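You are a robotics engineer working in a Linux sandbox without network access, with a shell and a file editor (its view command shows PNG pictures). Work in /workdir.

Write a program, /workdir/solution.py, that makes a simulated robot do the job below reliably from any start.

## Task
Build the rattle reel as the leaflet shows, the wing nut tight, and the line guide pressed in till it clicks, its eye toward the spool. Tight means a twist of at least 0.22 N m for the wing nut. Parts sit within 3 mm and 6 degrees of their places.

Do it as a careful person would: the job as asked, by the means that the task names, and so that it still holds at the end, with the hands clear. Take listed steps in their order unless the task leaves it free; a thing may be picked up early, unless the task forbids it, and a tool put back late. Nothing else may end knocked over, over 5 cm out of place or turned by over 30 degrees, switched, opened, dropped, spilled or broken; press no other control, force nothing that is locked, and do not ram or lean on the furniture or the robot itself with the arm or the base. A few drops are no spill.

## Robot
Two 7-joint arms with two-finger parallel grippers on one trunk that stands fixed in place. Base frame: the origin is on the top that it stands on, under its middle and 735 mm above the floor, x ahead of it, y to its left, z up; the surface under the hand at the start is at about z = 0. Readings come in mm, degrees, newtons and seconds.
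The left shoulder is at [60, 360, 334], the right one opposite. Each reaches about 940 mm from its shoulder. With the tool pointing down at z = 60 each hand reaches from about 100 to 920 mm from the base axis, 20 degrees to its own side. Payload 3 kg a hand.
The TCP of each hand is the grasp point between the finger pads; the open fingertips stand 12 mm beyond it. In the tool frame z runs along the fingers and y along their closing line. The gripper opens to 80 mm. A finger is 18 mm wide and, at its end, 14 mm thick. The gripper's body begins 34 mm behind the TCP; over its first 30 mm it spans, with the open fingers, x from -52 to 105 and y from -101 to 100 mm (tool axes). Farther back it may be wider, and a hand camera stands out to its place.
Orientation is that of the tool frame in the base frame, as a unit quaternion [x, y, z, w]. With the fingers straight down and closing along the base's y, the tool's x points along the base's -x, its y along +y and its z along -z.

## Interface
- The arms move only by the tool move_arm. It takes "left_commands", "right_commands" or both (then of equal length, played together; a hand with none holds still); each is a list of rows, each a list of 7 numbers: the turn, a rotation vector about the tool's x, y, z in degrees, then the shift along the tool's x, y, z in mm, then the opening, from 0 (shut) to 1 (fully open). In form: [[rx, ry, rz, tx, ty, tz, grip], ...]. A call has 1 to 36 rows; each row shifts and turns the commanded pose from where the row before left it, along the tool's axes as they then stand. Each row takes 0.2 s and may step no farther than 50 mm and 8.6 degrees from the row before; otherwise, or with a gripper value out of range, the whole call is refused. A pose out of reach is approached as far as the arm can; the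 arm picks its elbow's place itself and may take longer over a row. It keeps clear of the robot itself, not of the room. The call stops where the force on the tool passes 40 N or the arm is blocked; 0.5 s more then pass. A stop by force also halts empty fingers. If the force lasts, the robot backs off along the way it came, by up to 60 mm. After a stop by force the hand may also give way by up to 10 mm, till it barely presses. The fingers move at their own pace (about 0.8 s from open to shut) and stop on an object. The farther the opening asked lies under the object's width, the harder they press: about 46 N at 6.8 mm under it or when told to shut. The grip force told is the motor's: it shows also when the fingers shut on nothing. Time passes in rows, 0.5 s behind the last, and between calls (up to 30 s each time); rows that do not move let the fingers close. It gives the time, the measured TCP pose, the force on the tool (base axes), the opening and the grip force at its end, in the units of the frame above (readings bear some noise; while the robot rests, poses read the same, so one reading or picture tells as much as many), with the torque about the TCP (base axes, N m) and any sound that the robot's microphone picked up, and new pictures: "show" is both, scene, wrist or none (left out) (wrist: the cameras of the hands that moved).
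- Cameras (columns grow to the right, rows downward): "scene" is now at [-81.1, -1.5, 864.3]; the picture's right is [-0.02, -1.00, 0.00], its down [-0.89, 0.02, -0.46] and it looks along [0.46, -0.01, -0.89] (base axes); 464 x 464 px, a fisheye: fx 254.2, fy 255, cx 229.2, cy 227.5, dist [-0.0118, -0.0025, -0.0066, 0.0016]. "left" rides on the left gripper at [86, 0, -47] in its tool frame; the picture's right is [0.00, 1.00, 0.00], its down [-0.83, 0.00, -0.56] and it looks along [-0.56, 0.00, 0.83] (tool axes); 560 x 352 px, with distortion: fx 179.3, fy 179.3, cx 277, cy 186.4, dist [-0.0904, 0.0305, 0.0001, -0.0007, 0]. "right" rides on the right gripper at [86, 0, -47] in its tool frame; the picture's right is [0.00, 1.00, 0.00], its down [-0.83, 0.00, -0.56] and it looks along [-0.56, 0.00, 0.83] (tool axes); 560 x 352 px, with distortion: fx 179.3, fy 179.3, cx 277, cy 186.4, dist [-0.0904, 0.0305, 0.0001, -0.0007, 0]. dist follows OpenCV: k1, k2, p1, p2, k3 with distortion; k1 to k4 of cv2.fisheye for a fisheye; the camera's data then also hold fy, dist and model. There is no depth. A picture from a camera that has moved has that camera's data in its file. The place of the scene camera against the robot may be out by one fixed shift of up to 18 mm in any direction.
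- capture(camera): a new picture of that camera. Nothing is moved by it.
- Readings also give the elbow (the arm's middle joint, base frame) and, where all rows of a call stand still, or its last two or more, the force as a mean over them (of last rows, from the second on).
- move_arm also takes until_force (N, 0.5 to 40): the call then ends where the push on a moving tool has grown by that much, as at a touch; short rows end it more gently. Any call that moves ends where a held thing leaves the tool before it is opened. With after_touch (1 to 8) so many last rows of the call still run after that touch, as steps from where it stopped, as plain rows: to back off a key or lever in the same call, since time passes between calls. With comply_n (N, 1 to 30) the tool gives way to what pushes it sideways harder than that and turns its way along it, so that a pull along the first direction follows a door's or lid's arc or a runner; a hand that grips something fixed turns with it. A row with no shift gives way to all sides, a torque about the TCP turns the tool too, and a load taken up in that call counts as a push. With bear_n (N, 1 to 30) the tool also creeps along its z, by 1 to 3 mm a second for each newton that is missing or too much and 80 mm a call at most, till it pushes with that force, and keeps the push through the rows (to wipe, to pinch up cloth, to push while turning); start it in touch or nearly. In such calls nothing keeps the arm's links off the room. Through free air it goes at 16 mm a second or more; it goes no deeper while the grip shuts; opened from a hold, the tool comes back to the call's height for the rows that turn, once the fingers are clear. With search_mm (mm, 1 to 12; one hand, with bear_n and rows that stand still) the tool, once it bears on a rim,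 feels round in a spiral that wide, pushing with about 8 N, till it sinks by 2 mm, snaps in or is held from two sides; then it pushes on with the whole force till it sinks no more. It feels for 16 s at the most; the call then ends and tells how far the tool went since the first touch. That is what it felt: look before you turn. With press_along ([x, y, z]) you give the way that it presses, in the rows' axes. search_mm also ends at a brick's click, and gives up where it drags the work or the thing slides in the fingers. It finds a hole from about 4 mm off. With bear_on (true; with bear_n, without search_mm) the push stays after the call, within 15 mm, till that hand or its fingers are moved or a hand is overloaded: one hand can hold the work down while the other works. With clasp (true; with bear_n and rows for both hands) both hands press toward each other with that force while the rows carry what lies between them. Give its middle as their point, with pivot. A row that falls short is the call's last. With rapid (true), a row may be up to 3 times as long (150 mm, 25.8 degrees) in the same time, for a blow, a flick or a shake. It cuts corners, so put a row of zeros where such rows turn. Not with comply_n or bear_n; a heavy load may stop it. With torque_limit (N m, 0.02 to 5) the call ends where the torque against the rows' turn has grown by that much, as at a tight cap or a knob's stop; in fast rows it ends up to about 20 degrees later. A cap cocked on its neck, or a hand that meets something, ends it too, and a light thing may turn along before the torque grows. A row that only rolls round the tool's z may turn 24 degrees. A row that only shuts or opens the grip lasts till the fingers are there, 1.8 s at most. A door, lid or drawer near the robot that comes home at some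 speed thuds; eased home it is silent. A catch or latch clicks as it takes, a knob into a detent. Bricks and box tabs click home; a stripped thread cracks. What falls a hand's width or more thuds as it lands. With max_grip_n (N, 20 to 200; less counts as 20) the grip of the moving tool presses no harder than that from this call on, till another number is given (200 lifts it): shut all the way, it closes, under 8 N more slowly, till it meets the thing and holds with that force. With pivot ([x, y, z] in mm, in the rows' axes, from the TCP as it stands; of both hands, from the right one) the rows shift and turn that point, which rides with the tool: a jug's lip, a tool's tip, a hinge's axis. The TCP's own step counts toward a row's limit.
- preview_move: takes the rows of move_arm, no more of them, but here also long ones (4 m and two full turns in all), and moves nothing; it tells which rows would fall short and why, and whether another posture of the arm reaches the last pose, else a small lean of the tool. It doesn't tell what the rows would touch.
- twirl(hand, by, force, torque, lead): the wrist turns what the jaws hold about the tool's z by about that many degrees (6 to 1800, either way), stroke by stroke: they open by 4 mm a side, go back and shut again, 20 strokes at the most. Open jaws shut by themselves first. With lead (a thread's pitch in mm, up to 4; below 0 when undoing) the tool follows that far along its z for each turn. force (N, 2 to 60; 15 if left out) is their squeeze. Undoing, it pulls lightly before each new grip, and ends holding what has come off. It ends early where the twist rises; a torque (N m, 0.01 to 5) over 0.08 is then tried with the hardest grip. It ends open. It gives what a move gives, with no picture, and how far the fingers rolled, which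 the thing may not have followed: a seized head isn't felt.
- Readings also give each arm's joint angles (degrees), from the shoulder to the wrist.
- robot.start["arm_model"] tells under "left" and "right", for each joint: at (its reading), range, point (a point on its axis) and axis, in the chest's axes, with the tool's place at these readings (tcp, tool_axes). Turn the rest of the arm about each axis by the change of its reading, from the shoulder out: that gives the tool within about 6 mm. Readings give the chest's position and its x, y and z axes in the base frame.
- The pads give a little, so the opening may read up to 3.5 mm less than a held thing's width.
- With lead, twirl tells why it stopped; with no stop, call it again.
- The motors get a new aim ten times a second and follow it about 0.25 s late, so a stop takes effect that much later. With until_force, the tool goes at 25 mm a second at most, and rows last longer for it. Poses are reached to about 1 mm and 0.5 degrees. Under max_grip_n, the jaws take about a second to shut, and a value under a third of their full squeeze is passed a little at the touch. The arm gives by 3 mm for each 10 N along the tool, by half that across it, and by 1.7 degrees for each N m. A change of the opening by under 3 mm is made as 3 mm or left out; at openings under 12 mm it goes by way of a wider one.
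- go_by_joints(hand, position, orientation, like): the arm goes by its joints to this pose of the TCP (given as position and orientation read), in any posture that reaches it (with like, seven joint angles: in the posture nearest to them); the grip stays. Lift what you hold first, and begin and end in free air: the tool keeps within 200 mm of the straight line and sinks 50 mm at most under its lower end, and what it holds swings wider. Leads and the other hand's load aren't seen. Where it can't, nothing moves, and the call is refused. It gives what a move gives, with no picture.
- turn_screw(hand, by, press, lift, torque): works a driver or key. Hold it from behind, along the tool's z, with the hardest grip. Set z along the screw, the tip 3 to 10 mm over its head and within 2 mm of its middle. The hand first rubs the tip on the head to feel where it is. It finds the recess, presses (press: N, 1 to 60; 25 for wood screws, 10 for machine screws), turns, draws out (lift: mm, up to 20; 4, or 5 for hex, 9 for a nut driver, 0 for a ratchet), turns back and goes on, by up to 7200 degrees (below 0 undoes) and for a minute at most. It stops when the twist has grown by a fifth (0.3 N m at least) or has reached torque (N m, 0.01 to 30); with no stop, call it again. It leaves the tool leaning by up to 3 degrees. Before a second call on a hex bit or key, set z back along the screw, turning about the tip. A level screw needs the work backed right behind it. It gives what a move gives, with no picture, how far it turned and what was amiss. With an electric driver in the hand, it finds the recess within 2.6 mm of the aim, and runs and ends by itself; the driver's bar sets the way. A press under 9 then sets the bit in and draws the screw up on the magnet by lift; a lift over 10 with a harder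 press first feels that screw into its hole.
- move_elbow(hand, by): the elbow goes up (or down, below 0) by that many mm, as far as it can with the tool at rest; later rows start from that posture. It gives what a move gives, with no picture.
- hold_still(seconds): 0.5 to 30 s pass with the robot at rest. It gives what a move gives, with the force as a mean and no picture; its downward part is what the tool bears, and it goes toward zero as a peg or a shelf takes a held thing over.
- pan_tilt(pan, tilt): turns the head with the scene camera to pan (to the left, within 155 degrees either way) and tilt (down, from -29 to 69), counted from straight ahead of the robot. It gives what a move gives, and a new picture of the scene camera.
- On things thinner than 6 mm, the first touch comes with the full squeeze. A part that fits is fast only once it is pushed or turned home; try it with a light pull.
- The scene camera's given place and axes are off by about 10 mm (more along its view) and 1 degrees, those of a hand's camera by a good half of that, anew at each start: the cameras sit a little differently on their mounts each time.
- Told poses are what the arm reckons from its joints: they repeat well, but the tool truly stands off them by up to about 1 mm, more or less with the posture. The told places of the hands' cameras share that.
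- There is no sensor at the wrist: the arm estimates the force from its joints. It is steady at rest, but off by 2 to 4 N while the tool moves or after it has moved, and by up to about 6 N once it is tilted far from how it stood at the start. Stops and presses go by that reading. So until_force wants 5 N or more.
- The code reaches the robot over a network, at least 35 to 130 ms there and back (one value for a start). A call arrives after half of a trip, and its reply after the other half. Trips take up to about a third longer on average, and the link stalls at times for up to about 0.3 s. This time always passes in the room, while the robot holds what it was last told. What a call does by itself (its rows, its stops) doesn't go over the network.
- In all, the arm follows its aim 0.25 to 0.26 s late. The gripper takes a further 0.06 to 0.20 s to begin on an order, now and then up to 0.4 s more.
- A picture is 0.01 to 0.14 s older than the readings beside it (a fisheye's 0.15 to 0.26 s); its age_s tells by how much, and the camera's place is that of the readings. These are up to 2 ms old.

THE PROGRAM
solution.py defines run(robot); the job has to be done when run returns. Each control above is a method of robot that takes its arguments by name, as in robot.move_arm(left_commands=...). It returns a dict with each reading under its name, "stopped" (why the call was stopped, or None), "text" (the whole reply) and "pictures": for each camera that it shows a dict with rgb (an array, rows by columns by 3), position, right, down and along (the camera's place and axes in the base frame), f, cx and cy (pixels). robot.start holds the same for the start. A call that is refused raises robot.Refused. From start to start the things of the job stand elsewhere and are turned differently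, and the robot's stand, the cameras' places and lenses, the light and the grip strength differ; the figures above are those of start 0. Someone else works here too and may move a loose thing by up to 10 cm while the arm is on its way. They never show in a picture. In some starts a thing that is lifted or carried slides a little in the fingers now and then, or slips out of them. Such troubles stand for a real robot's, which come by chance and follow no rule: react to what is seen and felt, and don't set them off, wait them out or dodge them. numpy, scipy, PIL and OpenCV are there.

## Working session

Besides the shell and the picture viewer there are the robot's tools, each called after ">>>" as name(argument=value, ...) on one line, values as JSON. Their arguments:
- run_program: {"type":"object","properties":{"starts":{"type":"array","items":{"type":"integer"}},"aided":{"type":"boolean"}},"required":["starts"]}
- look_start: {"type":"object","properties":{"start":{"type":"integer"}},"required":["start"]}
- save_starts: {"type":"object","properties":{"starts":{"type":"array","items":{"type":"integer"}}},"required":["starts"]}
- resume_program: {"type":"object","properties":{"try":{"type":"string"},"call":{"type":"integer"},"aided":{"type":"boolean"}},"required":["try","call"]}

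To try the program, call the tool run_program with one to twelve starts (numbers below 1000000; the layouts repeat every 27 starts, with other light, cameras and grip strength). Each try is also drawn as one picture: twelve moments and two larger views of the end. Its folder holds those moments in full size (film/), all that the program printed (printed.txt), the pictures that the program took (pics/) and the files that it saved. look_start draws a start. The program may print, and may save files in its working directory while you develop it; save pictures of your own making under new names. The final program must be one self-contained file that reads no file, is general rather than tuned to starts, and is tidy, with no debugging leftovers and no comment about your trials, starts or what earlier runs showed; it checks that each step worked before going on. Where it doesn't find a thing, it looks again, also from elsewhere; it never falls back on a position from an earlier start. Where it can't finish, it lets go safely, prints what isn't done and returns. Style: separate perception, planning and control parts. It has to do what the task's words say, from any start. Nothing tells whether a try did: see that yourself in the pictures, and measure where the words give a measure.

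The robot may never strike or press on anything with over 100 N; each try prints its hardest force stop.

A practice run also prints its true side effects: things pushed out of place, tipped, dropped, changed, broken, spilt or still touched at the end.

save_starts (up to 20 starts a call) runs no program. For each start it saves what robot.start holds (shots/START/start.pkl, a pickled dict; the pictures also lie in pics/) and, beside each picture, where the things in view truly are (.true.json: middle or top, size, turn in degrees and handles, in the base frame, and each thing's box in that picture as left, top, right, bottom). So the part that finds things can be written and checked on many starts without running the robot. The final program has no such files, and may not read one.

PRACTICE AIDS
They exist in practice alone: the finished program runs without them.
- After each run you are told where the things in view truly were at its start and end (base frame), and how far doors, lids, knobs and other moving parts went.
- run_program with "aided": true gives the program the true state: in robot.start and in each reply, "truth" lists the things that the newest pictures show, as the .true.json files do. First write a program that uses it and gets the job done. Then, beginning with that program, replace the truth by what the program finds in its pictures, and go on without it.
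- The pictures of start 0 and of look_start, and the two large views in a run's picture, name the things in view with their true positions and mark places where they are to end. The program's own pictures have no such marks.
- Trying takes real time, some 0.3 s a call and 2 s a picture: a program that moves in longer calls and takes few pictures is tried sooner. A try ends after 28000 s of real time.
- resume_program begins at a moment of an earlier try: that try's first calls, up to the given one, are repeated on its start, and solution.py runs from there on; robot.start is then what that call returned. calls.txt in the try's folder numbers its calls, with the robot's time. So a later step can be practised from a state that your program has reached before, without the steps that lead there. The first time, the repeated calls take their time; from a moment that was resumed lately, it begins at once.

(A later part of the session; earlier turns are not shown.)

```bash
cd /workdir; cat src/e_plan.py
```

```text
# ======================================================================================
# Planning: room, reach and routes
# ======================================================================================

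class Relief:
    """The height of all that stands on the table, on a 1 mm grid, grown sideways by some margins."""

    MARGINS = (1, 3, 6, 12)
    CORNER, CELLS = np.array([-250.0, -950.0]), np.array([1350, 1600])

    def __init__(self, bodies):
        hulls = [body.pose(hull) for body in bodies for hull in body.shape.hulls]
        hulls.sort(key=lambda hull: hull[:, 2].max())
        levels = [np.zeros(self.CELLS[::-1], np.float32) for _ in self.MARGINS]
        for hull in hulls:
            outline = cv2.convexHull(np.rint((hull[:, :2] - self.CORNER) * 8).astype(np.int32))
            top = max(float(hull[:, 2].max()), 0.0)
            for margin, level in zip(self.MARGINS, levels):
                cv2.fillConvexPoly(level, outline, top, cv2.LINE_8, 3)
                if margin > 1:
                    cv2.polylines(level, [outline], True, top, 2 * margin - 1, cv2.LINE_8, 3)
        self.levels = np.array(levels).reshape(len(levels), -1)

    def rise(self, points, margins=slice(None)):
        """How far a cloud of points (or each of many) must rise to be clear, for each margin; below 0: room to spare."""
        col, row = (np.clip(points[..., k] - self.CORNER[k] + 0.5, 0, self.CELLS[k] - 1).astype(int) for k in (0, 1))
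        return (self.levels[margins].take(row * self.CELLS[0] + col, -1) - points[..., 2]).max(-1)


@functools.lru_cache(maxsize=None)
def palm_points():
    """Points on the hand behind the fingers, with some room to spare."""
    shape = Shape().solid_box((-22, -103, -62), (22, 103, -32)).solid_box((-32, -103, -104), (32, 103, -62))
    shape.solid_box((-56, -19, -90), (-22, 19, -43.5))
    shape.solid_box((-35, -12, -8), (35, 12, 8), Pose([55, 0, -80.5], turn(EY, -21)))
    shape.solid_box((-16, -17, -16), (16, 17, 17), Pose([92.4, 0, -67], turn(EY, -34)))
    points = np.vstack([shape.skin(6.0), Shape().solid_cylinder(52, -180, -104).skin(14.0)])
    return points[shape.distance(points + 2 * EZ) > -1.5]


@functools.lru_cache(maxsize=64)
def finger_points(opening, shut):
    """Points on all that the fingers sweep from the opening to where they shut."""
    shape = Shape()
    for side in (-1, 1):
        inner, outer = side * shut / 2, side * opening / 2
        shape.solid_box((-9, inner, -6.5), (9, outer + side * 14.5, FINGERTIP))
        shape.solid_box((-10.5, inner + side * 8, -14), (10.5, outer + side * 21, -6.5))
        shape.solid_box((-10.5, inner + side * 12, -34), (10.5, outer + side * 26.5, -14))
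    return shape.skin(3.0)


class Chain:
    """An arm's joints: in what posture it holds a pose of the tool, and how hard that is."""

    BOWL = np.array([turn(toward(a), tip) @ -EZ for tip, step in ((0, 360), (30, 60), (60, 36), (90, 30))
                     for a in range(0, 360, step)])
    # Spots on the hand, and how far the robot keeps each from the axis of an arm's base; its mast is thinner.
    SPOTS = np.array([(0, 0, -169), (0, 73, -65), (0, -73, -65), (88, 0, -69), (-6, 0, -55), (0, 0, 0)])
    DISTANCES = np.array([151, 138, 138, 127, 157, 115]) - np.array([[0], [0], [70]])

    def __init__(self, start, hand):
        model = start["arm_model"][hand]
        chest = Pose(start["chest position"], np.array(start["chest axes"]).T)
        self.rest, self.limits = np.array(model["at"], float), np.array(model["range"], float).T
        self.points, self.axes = chest(model["point"]), np.array(model["axis"]) @ chest.R.T
        self.tool = chest @ Pose(model["tcp"], np.array(model["tool_axes"]).T)
        self.shoulder = self.points[0]
        self.pillars = self.shoulder * np.array([(1, 1, 0), (1, -1, 0), (0, 0, 0)])
        self.roll_sense = -np.sign(self.axes[6] @ self.tool.axis)

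    def forward(self, joints):
        """Points and axes of the joints, and places and axes of the tool, for rows of joint angles."""
        R, t = np.tile(np.eye(3), (len(joints), 1, 1)), np.zeros((len(joints), 3))
        points, axes = [], []
        for k in range(7):
            points.append(R @ self.points[k] + t)
            axes.append(R @ self.axes[k])
            spin = Rotation.from_rotvec(axes[k] * (joints[:, [k]] - self.rest[k]), degrees=True).as_matrix()
            R, t = spin @ R, points[k] + np.einsum("nij,nj->ni", spin, t - points[k])
        return np.stack(points, 1), np.stack(axes, 1), R @ self.tool.p + t, R @ self.tool.R

    def pose_at(self, joints):
        return Pose(*(tool[0] for tool in self.forward(np.array([joints], float))[2:]))

    def postures(self, poses):
        """Joint angles for the poses with the elbow up, and a strain that is infinite out of reach."""
        p, R = np.array([pose.p for pose in poses]), np.array([pose.R for pose in poses])
        joints = np.tile([0.0, 15.0, 0.0, 120.0, 0.0, 45.0, 0.0], (len(poses), 1))
        bearing = np.array([self.bearing(pose) - self.bearing(self.tool) for pose in poses])
        twist = np.array([twist_of(pose.R) - twist_of(self.tool.R) for pose in poses])
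        joints[:, 0] = self.rest[0] + self.axes[0, 2] * bearing
        joints[:, 6] = self.rest[6] + self.roll_sense * (twist - bearing)
        for _ in range(25):
            points, axes, at, facing = self.forward(joints)
            miss = np.c_[p - at, 300 * Rotation.from_matrix(R @ facing.transpose(0, 2, 1)).as_rotvec()]
            J = np.concatenate([np.cross(axes, at[:, None] - points), 300 * axes], 2) * [[1], [1], [0], *[[1]] * 4]
            pull = np.linalg.solve(J.transpose(0, 2, 1) @ J + 150 * np.eye(6), miss[:, :, None])
            joints += np.clip(np.degrees(J @ pull)[:, :, 0], -20, 20)
            joints[:, 3] = joints[:, 3].clip(30, 185)
        middle = self.limits.mean(0)
        joints[:, 6] = middle[6] + wrap(joints[:, 6] - middle[6])
        room = np.minimum(joints - self.limits[0], self.limits[1] - joints)
        room[:, 3] = np.minimum(room[:, 3] + 1, joints[:, 3] - 38)
        strain = 1.5 * (np.maximum(1 - room / [20, 20, 20, 14, 60, 20, 60], 0) ** 2).sum(1)
        leeway = self.leeways(poses).min(1)
        strain += (np.maximum(14 - leeway, 0) / 12) ** 2 + 0.3 * np.maximum(2 - leeway, 0)
        return joints, np.where((np.linalg.norm(miss, axis=1) < 3) & (room.min(1) > 2) & (leeway > -4), strain, np.inf)

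    def leeways(self, poses):
        """For each pose, how much nearer the hand may come to each of the robot's pillars."""
        spots = np.array([pose(self.SPOTS) for pose in poses]) * [1, 1, 0]
        return (np.linalg.norm(spots[:, None] - self.pillars[:, None], axis=3) - self.DISTANCES).min(2)

    def skirt(self, way):
        """The way, bent round the pillars between its ends."""
        for k, pillar in enumerate(self.pillars):
            lacks = np.maximum(25 - self.leeways(way)[:, k], 0)
            lacks[[0, -1]] = 0
            way = [pose.shifted(lack * toward(heading_of(pose.p - pillar))) for pose, lack in zip(way, lacks)]
        return way

    def bearing(self, pose):
        return heading_of(pose([0, 0, -210]) - self.shoulder)

    def link_points(self, joints, swivels=(0,)):
        """For each posture, points on the underside of the wrist and the forearm, swivelled about the tool's axis."""
        points, axes, _, _ = self.forward(joints)
        wrist, flange, up, across = points[:, 5], points[:, 6], self.roll_sense * axes[:, 4], axes[:, 5]
        head = flange + axes[:, 6] * ((wrist - flange) * axes[:, 6]).sum(1, keepdims=True)
        balls = [(head, 60), (wrist + 220 * up, 60), (wrist + 290 * up, 60), (points[:, 3], 70)]
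        for swivel in swivels:
            spin = Rotation.from_rotvec(swivel * axes[:, 6], degrees=True)
            balls += [(head + spin.apply(wrist - head + along * up - aside * across), 54)
                      for along, aside in ((0, -5), (0, 40), (0, 85), (70, 80), (140, 55))]
        return np.concatenate([centre[:, None] + r * self.BOWL for centre, r in balls], 1)

    def link_cost(self, joints, relief):
        """What it costs that the links are near to things; the arm picks its swivel itself."""
        upright_rise, any_rise = (relief.rise(self.link_points(joints, swivels), -1) for swivels in ((0,), (-50, -25, 25, 50)))
        return np.where(upright_rise > -5, np.inf, 7 * np.clip(any_rise / 15 + 0.7, 0, 1))


def twist_of(R):
    """The heading of a tool, once it is swung back to point straight down."""
    return heading_of(turn_between(R[:, 2], -EZ) @ -R[:, 0])


def sweep(chain, start, goal, roll):
    """Poses from start to goal, turning the way round in which the last joint rolls by about roll."""
    wanted = chain.roll_sense * roll + chain.bearing(goal) - chain.bearing(start)
    first = twist_of(start.R)
    twist = wanted + wrap(twist_of(goal.R) - first - wanted)
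    swings = [Rotation.from_matrix(turn_between(-EZ, pose.axis)).as_rotvec() for pose in (start, goal)]
    count = 1 + int(max(np.linalg.norm(goal.p - start.p) / 42, abs(twist) / 7.5,
                        np.degrees(np.linalg.norm(swings[1] - swings[0])) / 7.5))
    return [Pose(start.p + t * (goal.p - start.p),
                 Rotation.from_rotvec((1 - t) * swings[0] + t * swings[1]).as_matrix() @ tool_down(first + t * twist))
            for t in np.arange(1, count + 1) / count]


def routes(chain, joints, start, goal, cloud, relief, floor, hubs):
    """Ways from start to goal that go up, across and down, clear of everything; the shortest first.

    None of them folds the elbow to its end: the arm gets round that by postures which it can't leave.
    """
    first_fold = chain.postures([start])[0][0, 3]
    for hub in [None, *hubs]:
        stops = [goal]
        if hub is not None:
            halfway = sweep(chain, start, goal, chain.postures([goal])[0][0, 6] - joints[6])
            stops.insert(0, Pose([*hub[:2], max(start.p[2], goal.p[2])], tool_down(twist_of(halfway[len(halfway) // 2].R))))
        way, roll = [start], joints[6]
        for stop, posture in zip(stops, chain.postures(stops)[0]):
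            way += sweep(chain, way[-1], stop, posture[6] - roll)
            roll = posture[6]
        way = chain.skirt(way)
        links, points = chain.link_points(chain.postures(way)[0], (-50, 0, 50)), np.array([pose(cloud) for pose in way])
        rises = [relief.rise(points, -1) + 10, floor - points[:, :, 2].min(1), relief.rise(links, -1) + 15]
        heights = maximum_filter1d([pose.p[2] for pose in way] + np.max(rises, 0), 3)
        ends = np.linspace(max(start.p[2], heights[0]), max(goal.p[2], heights[-1]), len(way))
        level = np.maximum(ends, np.minimum(np.maximum.accumulate(heights), np.maximum.accumulate(heights[::-1])[::-1]))
        way = [Pose([*pose.p[:2], z], pose.R) for pose, z in zip(way, level)] + [goal]
        if level.max() < 460 and chain.postures(way)[0][:, 3].max() < max(chain.limits[1, 3], first_fold + 1):
            yield way


def escapes(start, cloud, relief):
    """Clear ways from the start to high above the table that begin with a step to one side; the shortest first."""
    for reach, rise, heading in itertools.product((40, 120, 250), (120, 60, 30, 0), range(0, 360, 45)):
        lifted = start.shifted(rise * EZ)
        if relief.rise(lifted(cloud) + np.linspace(0, reach, 30)[:, None, None] * toward(heading), 2).max() < -3:
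            aside = lifted.shifted(reach * toward(heading))
            yield [lifted, aside, aside.shifted(max(300 - aside.p[2], 0) * EZ)]


# ======================================================================================
# Planning: grips
# ======================================================================================

class Hold(NamedTuple):
    """Where a part is pinched to be fitted."""

    width: float            # between the pads
    height: float           # of the pinch on the part's axis
    depth: float            # of the pinch along the fingers, from the TCP
    first: float = 0.0      # a heading of the tool, in the part's frame, that it can be pinched from
    period: int = 15        # of these headings
    shallow: float = 2.0    # by how much the pinch may be nearer to the fingertips


# The hubs of the halves have facets, and turn in the fingers unless they are pinched on two of them.
HOLDS = {
    "spacer": Hold(24, 7, 7),
    "bushing": Hold(12.5, 60, 4),
    "red half": Hold(22, 38.5, 6, 7.5),
    "bell": Hold(14, 10.5, 7),
    "rung": Hold(9.9, 45, 6),
    "cream half": Hold(26, 20, 6.5, 7.5),
    "washer": Hold(26, 1.5, 7.5, shallow=4.3),
    "wing nut": Hold(17.8, 5.8, 8, 0, 180),
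    "guide": Hold(12.6, 33, 5, shallow=3.5),
}
# Other pinches, the best first: the spot, the width, and the axis of the part along which the fingers close.
PINCHES = {
    "spacer": [((0, 0, 6), 24, 0), ((0, 0, 6), 12, 2)],
    "bushing": [*(((0, 0, z), 12.5, 0) for z in (50, 19, 34.5, 62, 7)), ((0, 0, 34.5), 66, 2)],
    "bell": [((0, 0, 9), 15, 0), ((0, 0, 5), 16, 0), ((0, 0, 8.9), 17.8, 2)],
    "rung": [*(((0, 0, z), 9.9, 0) for z in (37, 15, 26, 45, 7)), ((0, 0, 26), 50, 2)],
    "wing nut": [((0, 0, 14.1), 40.7, 0), ((0, 0, 5.8), 17.8, 1), ((14, 0, 14.5), 3.8, 1), ((-14, 0, 14.5), 3.8, 1)],
    "guide": [*(((0, 0, z), 12.6, closing) for closing in (1, 0) for z in (31, 20)), ((0, 0, 30.5), 61, 2)],
}
SKEWS = {"spacer": (18, -18), "bell": (22, -22, 45, -45), "wing nut": (18, -18)}
LEANS = (0, 10, -10, 20, -20, 31, -31, 43, -43, 54, -54, 66, -66)
ROUGH_LEANS = (*LEANS[:9], 15, -15, 25, -25)
ROOM_TO_TAKE, ROOM_TO_LEAVE = 14.0, 8.0
AWKWARD, EASY_ENOUGH, TOO_HARD = 4.0, 8.0, 28.0
SPOOL_ROOM = 122.0
ROUND_ABOUT = np.array([r * toward(a) for r in np.linspace(0, 1, 6) for a in range(0, 360, 20)])


class Grip(NamedTuple):
    """The tool and the middle of the pinch, in the frame of the part that is held."""

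    pose: Pose
    pinch: np.ndarray
    width: float
    cost: float = 0.0


class Goal(NamedTuple):
    """The poses in which a part may be put down, each with a cost."""

    seats: list
    costs: list
    fall: float = 0.0       # how far above the seat it may be let go
    fall_cost: float = 0.1  # for each mm of that


class Transfer(NamedTuple):
    """One way to take a part to its goal."""

    hand: str
    grip: Grip
    seat: Pose
    fall: float
    cost: float


@functools.lru_cache(maxsize=None)
def fitting_grips(name):
    """All grips by the part's hold in which only the pads touch it."""
    hold, grips = HOLDS[name], []
    hand = np.vstack([finger_points(hold.width + ROOM_TO_TAKE, hold.width + 3.6), palm_points()])
    for lean, side, shallow in itertools.product(LEANS, (0, 2.5, -2.5, 4.5, -4.5, 6, -6), (0, hold.shallow)):
        clear = {}
        for heading in np.arange(hold.first, 360, hold.period):
            R = tool_down(heading, lean)
            pose = Pose(hold.height * EZ - R @ [side, 0, hold.depth + shallow], R)
            alike = heading % PERIODS.get(name, hold.period)
< truncated lines 283-316 >
...]) + side * R[2, 0])
            depth = max(FINGERTIP + below / R[2, 2], 4.0)
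            tool = Pose(pinch - R @ [side, 0, depth], R)
            far_end = part.name in RODS and part.pose.tilt > 45 and R[:, 2] @ (pinch - part.middle) > 1
            if abs(across[2]) < 0.4 and depth < deepest and not far_end and part.distance(tool(hand)).min() > 1.0:
                cost = 2 + dearness + abs(lean) / 40 + 2 * slant + (side / 5) ** 2 + max(depth - firm, 0) ** 2 / 1.5
                grips.append(Grip(part.pose.inverse() @ tool, np.array(spot, float), width + slant, cost))
    return grips


def room_cost(relief, tool, fingers, fall, fall_cost):
    """What it costs to have the hand so near to things, and how far it is best raised for that."""
    if tool.axis[2] > -0.38 or abs(tool.R[2, 1]) > 0.45:
        return np.inf, 0.0
    rise = np.maximum(relief.rise(tool(fingers))[:3, None] + 0.9, relief.rise(tool(palm_points()))[1:] + 0.5).clip(0)
    cost = np.where(rise <= fall, np.add.outer([2.5, 0.3, 0.0], [1.0, 0.25, 0.0]) + fall_cost * rise, np.inf)
    return cost.min() + 4 * abs(tool.R[2, 1]), rise.ravel()[cost.argmin()]


def efforts(grips, frames, arms, relief, room, fall=0.0, fall_cost=0.0):
    """For each grip on a part in each frame: the tool's axes, each arm's cost, and the fall."""
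    tools = [frame @ grip.pose for grip in grips for frame in frames]
    axes = np.array([tool.R.ravel() for tool in tools])
    widths = np.repeat([grip.width for grip in grips], len(frames))

    def groups(*columns):
        return np.unique(np.rint(np.c_[columns] + 0.123), axis=0, return_index=True, return_inverse=True)[1:]

    firsts, group = groups(20 * axes, [3 * tool.p for tool in tools], widths)
    near, falls = np.array([room_cost(relief, tools[k], finger_points(widths[k] + room, widths[k]), fall, fall_cost)
                            for k in firsts])[group.ravel()].T
    costs, usable = np.tile(near, (len(arms), 1)), np.flatnonzero(np.isfinite(near))
    if len(usable):
        leeways = arms[0].chain.leeways([tools[k] for k in usable]).min(1).clip(-6, 14)
        firsts, group = groups(20 * axes[usable], [frames[k % len(frames)].p for k in usable], leeways / 1.5)
        poses = [tools[k].shifted(height * EZ) for height in (0, 90) for k in usable[firsts]]
        for cost, arm in zip(costs, arms):
            joints, strain = arm.chain.postures(poses)
            ease = (2 * strain + np.abs(joints[:, 6] - arm.joints[6]) / 500).reshape(2, -1).max(0)
            cost[usable] += (ease + arm.chain.link_cost(joints[:len(firsts)], relief))[group.ravel()]
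    shape = (len(grips), len(frames))
    return axes.reshape(*shape, 9), costs.reshape(-1, *shape), falls.reshape(shape)


class Choices:
    """The ways to take a part to a goal, ranked by the room for the hand and the ease of the arm."""

    def __init__(self, part, goal, scene, arms, grips, most=None, held=False):
        """most limits the grips that are tried at the goal; held says that the part is in the hand already."""
        self.part, self.goal, self.arms = part, goal, arms
        relief = Relief(scene.solids(without=part))
        self.pick_axes, picks, _ = efforts(grips, [part.pose], arms, relief, ROOM_TO_TAKE)
        picks = picks[:, :, 0] + np.add.outer([0.6 * arm.parked for arm in arms], [grip.cost for grip in grips])
        picks = np.zeros_like(picks) if held else picks
        kept = np.argsort(picks.min(0))[:max((picks.min(0) < TOO_HARD).sum(), 1)]
        if most:
            kinds = np.c_[8 * self.pick_axes[kept, 0], [grips[k].width / 10 for k in kept]]
            firsts = np.unique(np.rint(kinds), axis=0, return_index=True)[1]
            kept = kept[np.sort(firsts)][:most]
        self.grips, self.picks, self.pick_axes = [grips[k] for k in kept], picks[:, kept], self.pick_axes[kept, 0]
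        self.place_axes, self.places, self.falls = efforts(self.grips, goal.seats, arms, relief, ROOM_TO_LEAVE,
                                                           goal.fall, goal.fall_cost)
        self.places += goal.costs

    def best(self):
        total = self.picks[:, :, None] + self.places
        a, g, s = np.unravel_index(total.argmin(), total.shape)
        if total[a, g, s] < TOO_HARD:
            return Transfer(self.arms[a].hand, self.grips[g], self.goal.seats[s], self.falls[g, s], total[a, g, s])
        return None

    def reject(self, transfer, placing):
        """Rules out the pick or the placing of this transfer, and makes those like it dearer."""
        frame, axes, costs = ((transfer.seat, self.place_axes, self.places) if placing else
                              (self.part.pose, self.pick_axes, self.picks))
        gaps = np.degrees(np.linalg.norm(axes - (frame.R @ transfer.grip.pose.R).ravel(), axis=-1)) / np.sqrt(2)
        costs[[arm.hand for arm in self.arms].index(transfer.hand)] += np.where(gaps < 3, np.inf, 3 * np.exp(-(gaps / 40) ** 2))

    def avoid(self, seat):
        """Makes this seat, and those like it, dearer."""
        for k, other in enumerate(self.goal.seats):
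            gap = np.linalg.norm(other.p - seat.p) / 40 + np.linalg.norm(other.R - seat.R)
            self.places[:, :, k] += np.inf if other is seat else 2 * np.exp(-gap ** 2)


def crowding(spot, relief):
    """What it costs that things stand round the spot."""
    return max(relief.rise(spot + 110 * ROUND_ABOUT)[0] - 35, 0) / 60


def free_spots(part, scene, arms, count):
    """Level places on the board with room round them, within easy reach of both arms."""
    relief = Relief(scene.solids(without=part))
    spots = scene.board.pose(grid(120, 10, (2 * EX, EY)))
    spots[:, 2] = scene.ground(spots)
    foot = np.hypot(*part.shape.corners[:, :2].T).max()
    base, room = (0.5 * foot, foot + 2) if foot > 30 else (foot + 5, part.shape.radius + 12)
    spots = np.array([spot for spot in spots
                      if np.linalg.norm(spot - part.middle) > 40 and spot[2] < BOARD_TOP + 3
                      and np.linalg.norm((spot - scene.axle)[:2]) > SPOOL_ROOM
                      and np.ptp(scene.ground(spot + base * ROUND_ABOUT)) < 1
                      and relief.rise(spot + room * ROUND_ABOUT)[2] < 1]).reshape(-1, 3)
    if not len(spots):
        return []
    costs = np.array([crowding(spot, relief) for spot in spots])
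    for other in scene.loose:
        costs += 0.5 * (other is not part) * (np.linalg.norm(spots - other.middle, axis=1) < 55 + other.shape.radius)
    for arm in arms:
        poses = [Pose(spot + 70 * EZ, tool_down(heading_of(spot - arm.chain.shoulder))) for spot in spots]
        costs += np.minimum(arm.chain.postures(poses)[1], 3)
    chosen = []
    for spot in spots[np.argsort(costs)]:
        if len(chosen) < count and all(np.linalg.norm(spot - other) > 55 for other in chosen):
            chosen.append(spot)
    return chosen


def goal_aside(part, scene, arms, may_lie=True, held=False):
    """Places to put a part down for a new grip: on its foot, or tipped so little that it drops onto it."""
    stances, fall = [(np.eye(3), 0.0)], 3.0
    if part.pose.tilt > 45 and part.name in LYING:
        stances += [(LYING[part.name], 11.0)] * may_lie + [(turn(EX, 180), 0.0)] * (part.name in RODS)
        if part.shape.middle[2] < 12:
            stances, fall = stances + [(turn(EX, tilt), (tilt / 26) ** 3) for tilt in (12, 26, 36)], 36.0
    if held:
        stances, fall = stances + [(part.pose.R, 12.0)], 36.0
    spots = free_spots(part, scene, arms, 8)
    stances = [(turn(EZ, yaw) @ R, cost) for R, cost in stances for yaw in range(0, 360, 30)]
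    return Goal([resting(part.shape, spot, R) for spot in spots for R, _ in stances],
                [0.15 * k + cost for k in range(len(spots)) for _, cost in stances], fall, fall_cost=0.1)


def landed(part, seat):
    """The pose in which a part comes to rest that is let go in this seat."""
    return seat if 45 < seat.tilt < 135 else upright([*seat.p[:2], part.at(seat).lowest], seat.yaw)


def relief_with_spool(part, scene):
    """What stands round the part once the spool is on the axle."""
    spool = Body(Shape().solid_cylinder(DISC_RADIUS, 0, AXLE_TOP), Pose(scene.axle))
    return Relief([spool, *(body for body in scene.solids(without=part) if body.name != "red half")])


def trouble_to_take(part, scene, arms):
    """What it will cost to take the part for fitting from where it lies, once the spool stands on the axle."""
    grips = fitting_grips(part.name)
    costs = efforts(grips, [part.pose], arms, relief_with_spool(part, scene), ROOM_TO_TAKE)[1][:, :, 0]
    return np.inf if part.pose.tilt > 45 else (costs + [grip.cost for grip in grips]).min()


def detour(part, scene, arms, will_do, moves=2, limit=TOO_HARD):
    """Choices that put the part aside, by any grip, to where it will do after so many moves at most; or None."""
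    goal, start = goal_aside(part, scene, arms, may_lie=moves > 1), part.pose
    grips = fitting_grips(part.name) + rough_grips(part, scene)
    choices = Choices(part, goal, scene, arms, grips, most=40) if goal.seats else None
    for _ in range(12):
        transfer = choices and choices.best()
        if not transfer or transfer.cost > limit:
            break
        part.pose = landed(part, transfer.seat)
        onward = will_do() or part.pose.tilt > 45 and detour(part, scene, arms, will_do, moves - 1)
        part.pose = start
        if onward:
            return choices
        choices.avoid(transfer.seat)
    return None


def plan(part, goal, scene, arms, roundabout, balked):
    """Choices that take the part to the goal, or else aside to where it can be taken from; or None.

    balked says that the arms couldn't follow the direct way, which then comes last.
    """
    def direct():
        return Choices(part, goal, scene, arms, fitting_grips(part.name))

    choices, aside = direct(), None
    best = choices.best()
    cost = best.cost if best and not balked else np.inf
    if roundabout and cost >= EASY_ENOUGH:
        aside = detour(part, scene, arms, lambda: direct().best(), limit=min(cost - 2, TOO_HARD))
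    return aside or (choices if best and (roundabout or not balked) else None)


def openness(spot, relief, chain):
    """The share of headings in which an upright hand has room at this spot."""
    tools = [Pose(spot + 15 * EZ, tool_down(heading)) for heading in range(0, 360, 20)]
    hand = np.vstack([palm_points(), finger_points(34, 0)])[::5]
    return np.mean((chain.leeways(tools).min(1) > 0) & (relief.rise(np.array([tool(hand) for tool in tools]), 1) < 0))


def shove_ends(part, scene, chain):
    """Steps over the ground that would take the part into the open without setting it rolling, each with a cost."""
    around, later = Relief(scene.solids(without=part)), relief_with_spool(part, scene)
    floor, ends = np.array([*part.middle[:2], part.lowest]), []
    rolling = np.cross(part.pose.axis, EZ) * (part.name in ("spacer", *RODS))
    for heading, length in itertools.product(range(0, 360, 15), (24, 50, 90, 140)):
        step = length * toward(heading)
        if around.rise(floor + 2 * EZ + np.linspace(8, length + 10, 30)[:, None] * toward(heading), 1) < 0:
            falls = scene.ground(floor + step + 25 * ROUND_ABOUT).min() < floor[2] - 5
            cost = 12 * (1 - openness(floor + step, later, chain)) + 18 * abs(rolling @ toward(heading))
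            ends.append((cost + length / 60 + 3 * falls, step))
    return sorted(ends, key=lambda item: item[0])


def shoves(part, scene, arms):
    """Arms, openings, and poses from and to which a finger pushes the part into the open; the best first."""
    around, alone = Relief(scene.solids(without=part)), Relief([part])
    floor, reach = np.array([*part.middle[:2], part.lowest]), 0.55 * (part.highest - part.lowest)
    backs, found = np.arange(12, 45, 3), []
    pushers = [(0.0, 0.0), *((FULL_OPENING, side * (FULL_OPENING / 2 + 7)) for side in (1, -1))]
    for gain, step in shove_ends(part, scene, arms[0].chain):
        way = unit(step)
        for (opening, aside), twist, lean in itertools.product(pushers, range(0, 360, 30), LEANS[:9]):
            R, fingers = tool_down(heading_of(way) + twist, lean), finger_points(opening, opening)
            tool = Pose(floor + EZ - R @ [0, aside, FINGERTIP] + 9 * abs(R[2, 0]) * EZ, R)
            if around.rise(tool(palm_points()), 1) > reach or arms[0].chain.leeways([tool]).min() < -3:
                continue
            back = backs[np.argmax(alone.rise(tool(fingers) - backs[:, None, None] * way, 1) < 0)] * way
            path = np.linspace(0, step, 14)[:, None] - back
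            lift = max(around.rise(tool(fingers) + path, 0).max() + 0.9, around.rise(tool(palm_points()) + path, 1).max() + 0.5, 0)
            start = tool.shifted(lift * EZ - back)
            if lift < reach and alone.rise(start(fingers), 1) < 0:
                cost = gain + abs(lean) / 30 + 1.5 * (twist % 90 > 0) + 0.5 * (opening > 0) + 3 * lift / reach
                found.append((cost, opening, start, start.shifted(step)))
        if len(found) > 400:
            break
    ranked = []
    for arm in arms if found else ():
        ways = [Pose(p, start.R) for *_, start, end in found for p in np.linspace(start.p, end.p, 4)]
        joints, strain = arm.chain.postures(ways)
        ease = (2 * strain + arm.chain.link_cost(joints, around)).reshape(-1, 4).max(1)
        ranked += [(cost + extra, arm, *push) for (cost, *push), extra in zip(found, ease)]
    return [item[1:] for item in sorted(ranked, key=lambda item: item[0]) if item[0] < TOO_HARD]


def screwing_poses(nut, arms):
    """Arms and poses of their tools square on the nut, the easiest first."""
    hold = HOLDS["wing nut"]
    poses = [Pose(nut.pose.p + (hold.height + hold.depth) * EZ, tool_down(nut.pose.yaw + side)) for side in (0, 180)]
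    ranked = [(strain + abs(joints[6] - arm.chain.limits[:, 6].mean() - 40 * arm.chain.roll_sense) / 50, arm, pose)
              for arm in arms for pose, joints, strain in zip(poses, *arm.chain.postures(poses))]
    return [(arm, pose) for cost, arm, pose in sorted(ranked, key=lambda item: item[0]) if cost < TOO_HARD]


def viewpoints(place, arms, relief, heights=(70, 130), leans=(-35, -15, 10), ahead=0):
    """Arms and poses of their tools for a look at the place, the easiest first."""
    poses = [Pose(place + height * EZ + ahead * toward(heading), tool_down(heading, lean))
             for height in heights for heading in range(0, 360, 30) for lean in leans]
    poses = [pose for pose in poses
             if max(relief.rise(pose(points), -1) for points in (palm_points(), finger_points(40, 40))) < -8]
    ranked = [(2 * strain + 0.5 * arm.parked + pose.p[2] / 200 + abs(joints[6] - arm.joints[6]) / 400, arm, pose)
              for arm in arms if poses for pose, joints, strain in zip(poses, *arm.chain.postures(poses))]
    return [(arm, pose) for cost, arm, pose in sorted(ranked, key=lambda item: item[0]) if cost < 5]
```

```bash
cd /workdir; sed -n 278,320p src/e_plan.py
```

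```text
        clear = {}
        for heading in np.arange(hold.first, 360, hold.period):
            R = tool_down(heading, lean)
            pose = Pose(hold.height * EZ - R @ [side, 0, hold.depth + shallow], R)
            alike = heading % PERIODS.get(name, hold.period)
            if alike not in clear:
                clear[alike] = SHAPES[name].distance(pose(hand)).min() > 1.45
            if clear[alike]:
                grips.append(Grip(pose, hold.height * EZ, hold.width, abs(lean) / 25 + (side / 4) ** 2 + 0.3 * shallow))
    return grips


def pinches_of(part, scene):
    """Pinches of a part as it lies, each with its cost, the ground under the fingers and a skew.

    A short part may be pinched askew, where the hand has no room to stand square to it.
    """
    ground, ledge = (scene.ground(part.middle + reach * ROUND_ABOUT).max() for reach in (0, 30))
    pinches = [(*pinch, 0.7 * rank, ground) for rank, pinch in enumerate(PINCHES.get(part.name, ()))]
    if part.name == "spacer" and part.pose.tilt > 45 and ledge > ground:
        tops = [part.middle + turn(part.pose.axis, a) @ (r * EZ) for r, a in ((6.5, 0), (8, 45), (8, -45))]
        pinches += [(part.pose.local(top), 12, 2, 0.7, ledge) for top in tops]
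    skews = SKEWS.get(part.name, ()) if part.pose.tilt > 45 or part.name in PERIODS else ()
    return [(*pinch, skew) for pinch in pinches for skew in (0, *skews) if not skew or pinch[1] > 8]


def rough_grips(part, scene):
    """Grips of a part as it lies, as deep as the ground lets the fingers go: enough to shift it or stand it up."""
    grips = []
    for spot, width, closing, dearness, ground, skew in pinches_of(part, scene):
        across, pinch, slant = part.pose.R[:, closing], part.pose(spot), 0.1 * abs(skew)
        shut = np.ptp(part.pose(part.shape.corners) @ turn(EZ, skew) @ across) if skew else width
        hand = np.vstack([finger_points(width + slant + ROOM_TO_TAKE, round(min(shut, width + 12)) + 5), palm_points()])
        # A lying shaft touches the pads along a line, so that their corners are enough to hold it.
        firm, deepest = (9.5, 10.3) if part.shape.middle[2] > 20 and closing < 2 else (6.5, 9.7)
        sides = (0,) if skew and width > 30 else (0, 3, -3, 4.5, -4.5, 6, -6)
        for way, lean, side in itertools.product((90, -90), ROUGH_LEANS, sides):
            R = tool_down(heading_of(across) + way + skew, lean)
            below = pinch[2] - ground - 1.0 - (9 * abs(R[2, 0]) + side * R[2, 0])
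            depth = max(FINGERTIP + below / R[2, 2], 4.0)
            tool = Pose(pinch - R @ [side, 0, depth], R)
            far_end = part.name in RODS and part.pose.tilt > 45 and R[:, 2] @ (pinch - part.middle) > 1
            if abs(across[2]) < 0.4 and depth < deepest and not far_end and part.distance(tool(hand)).min() > 1.0:
```

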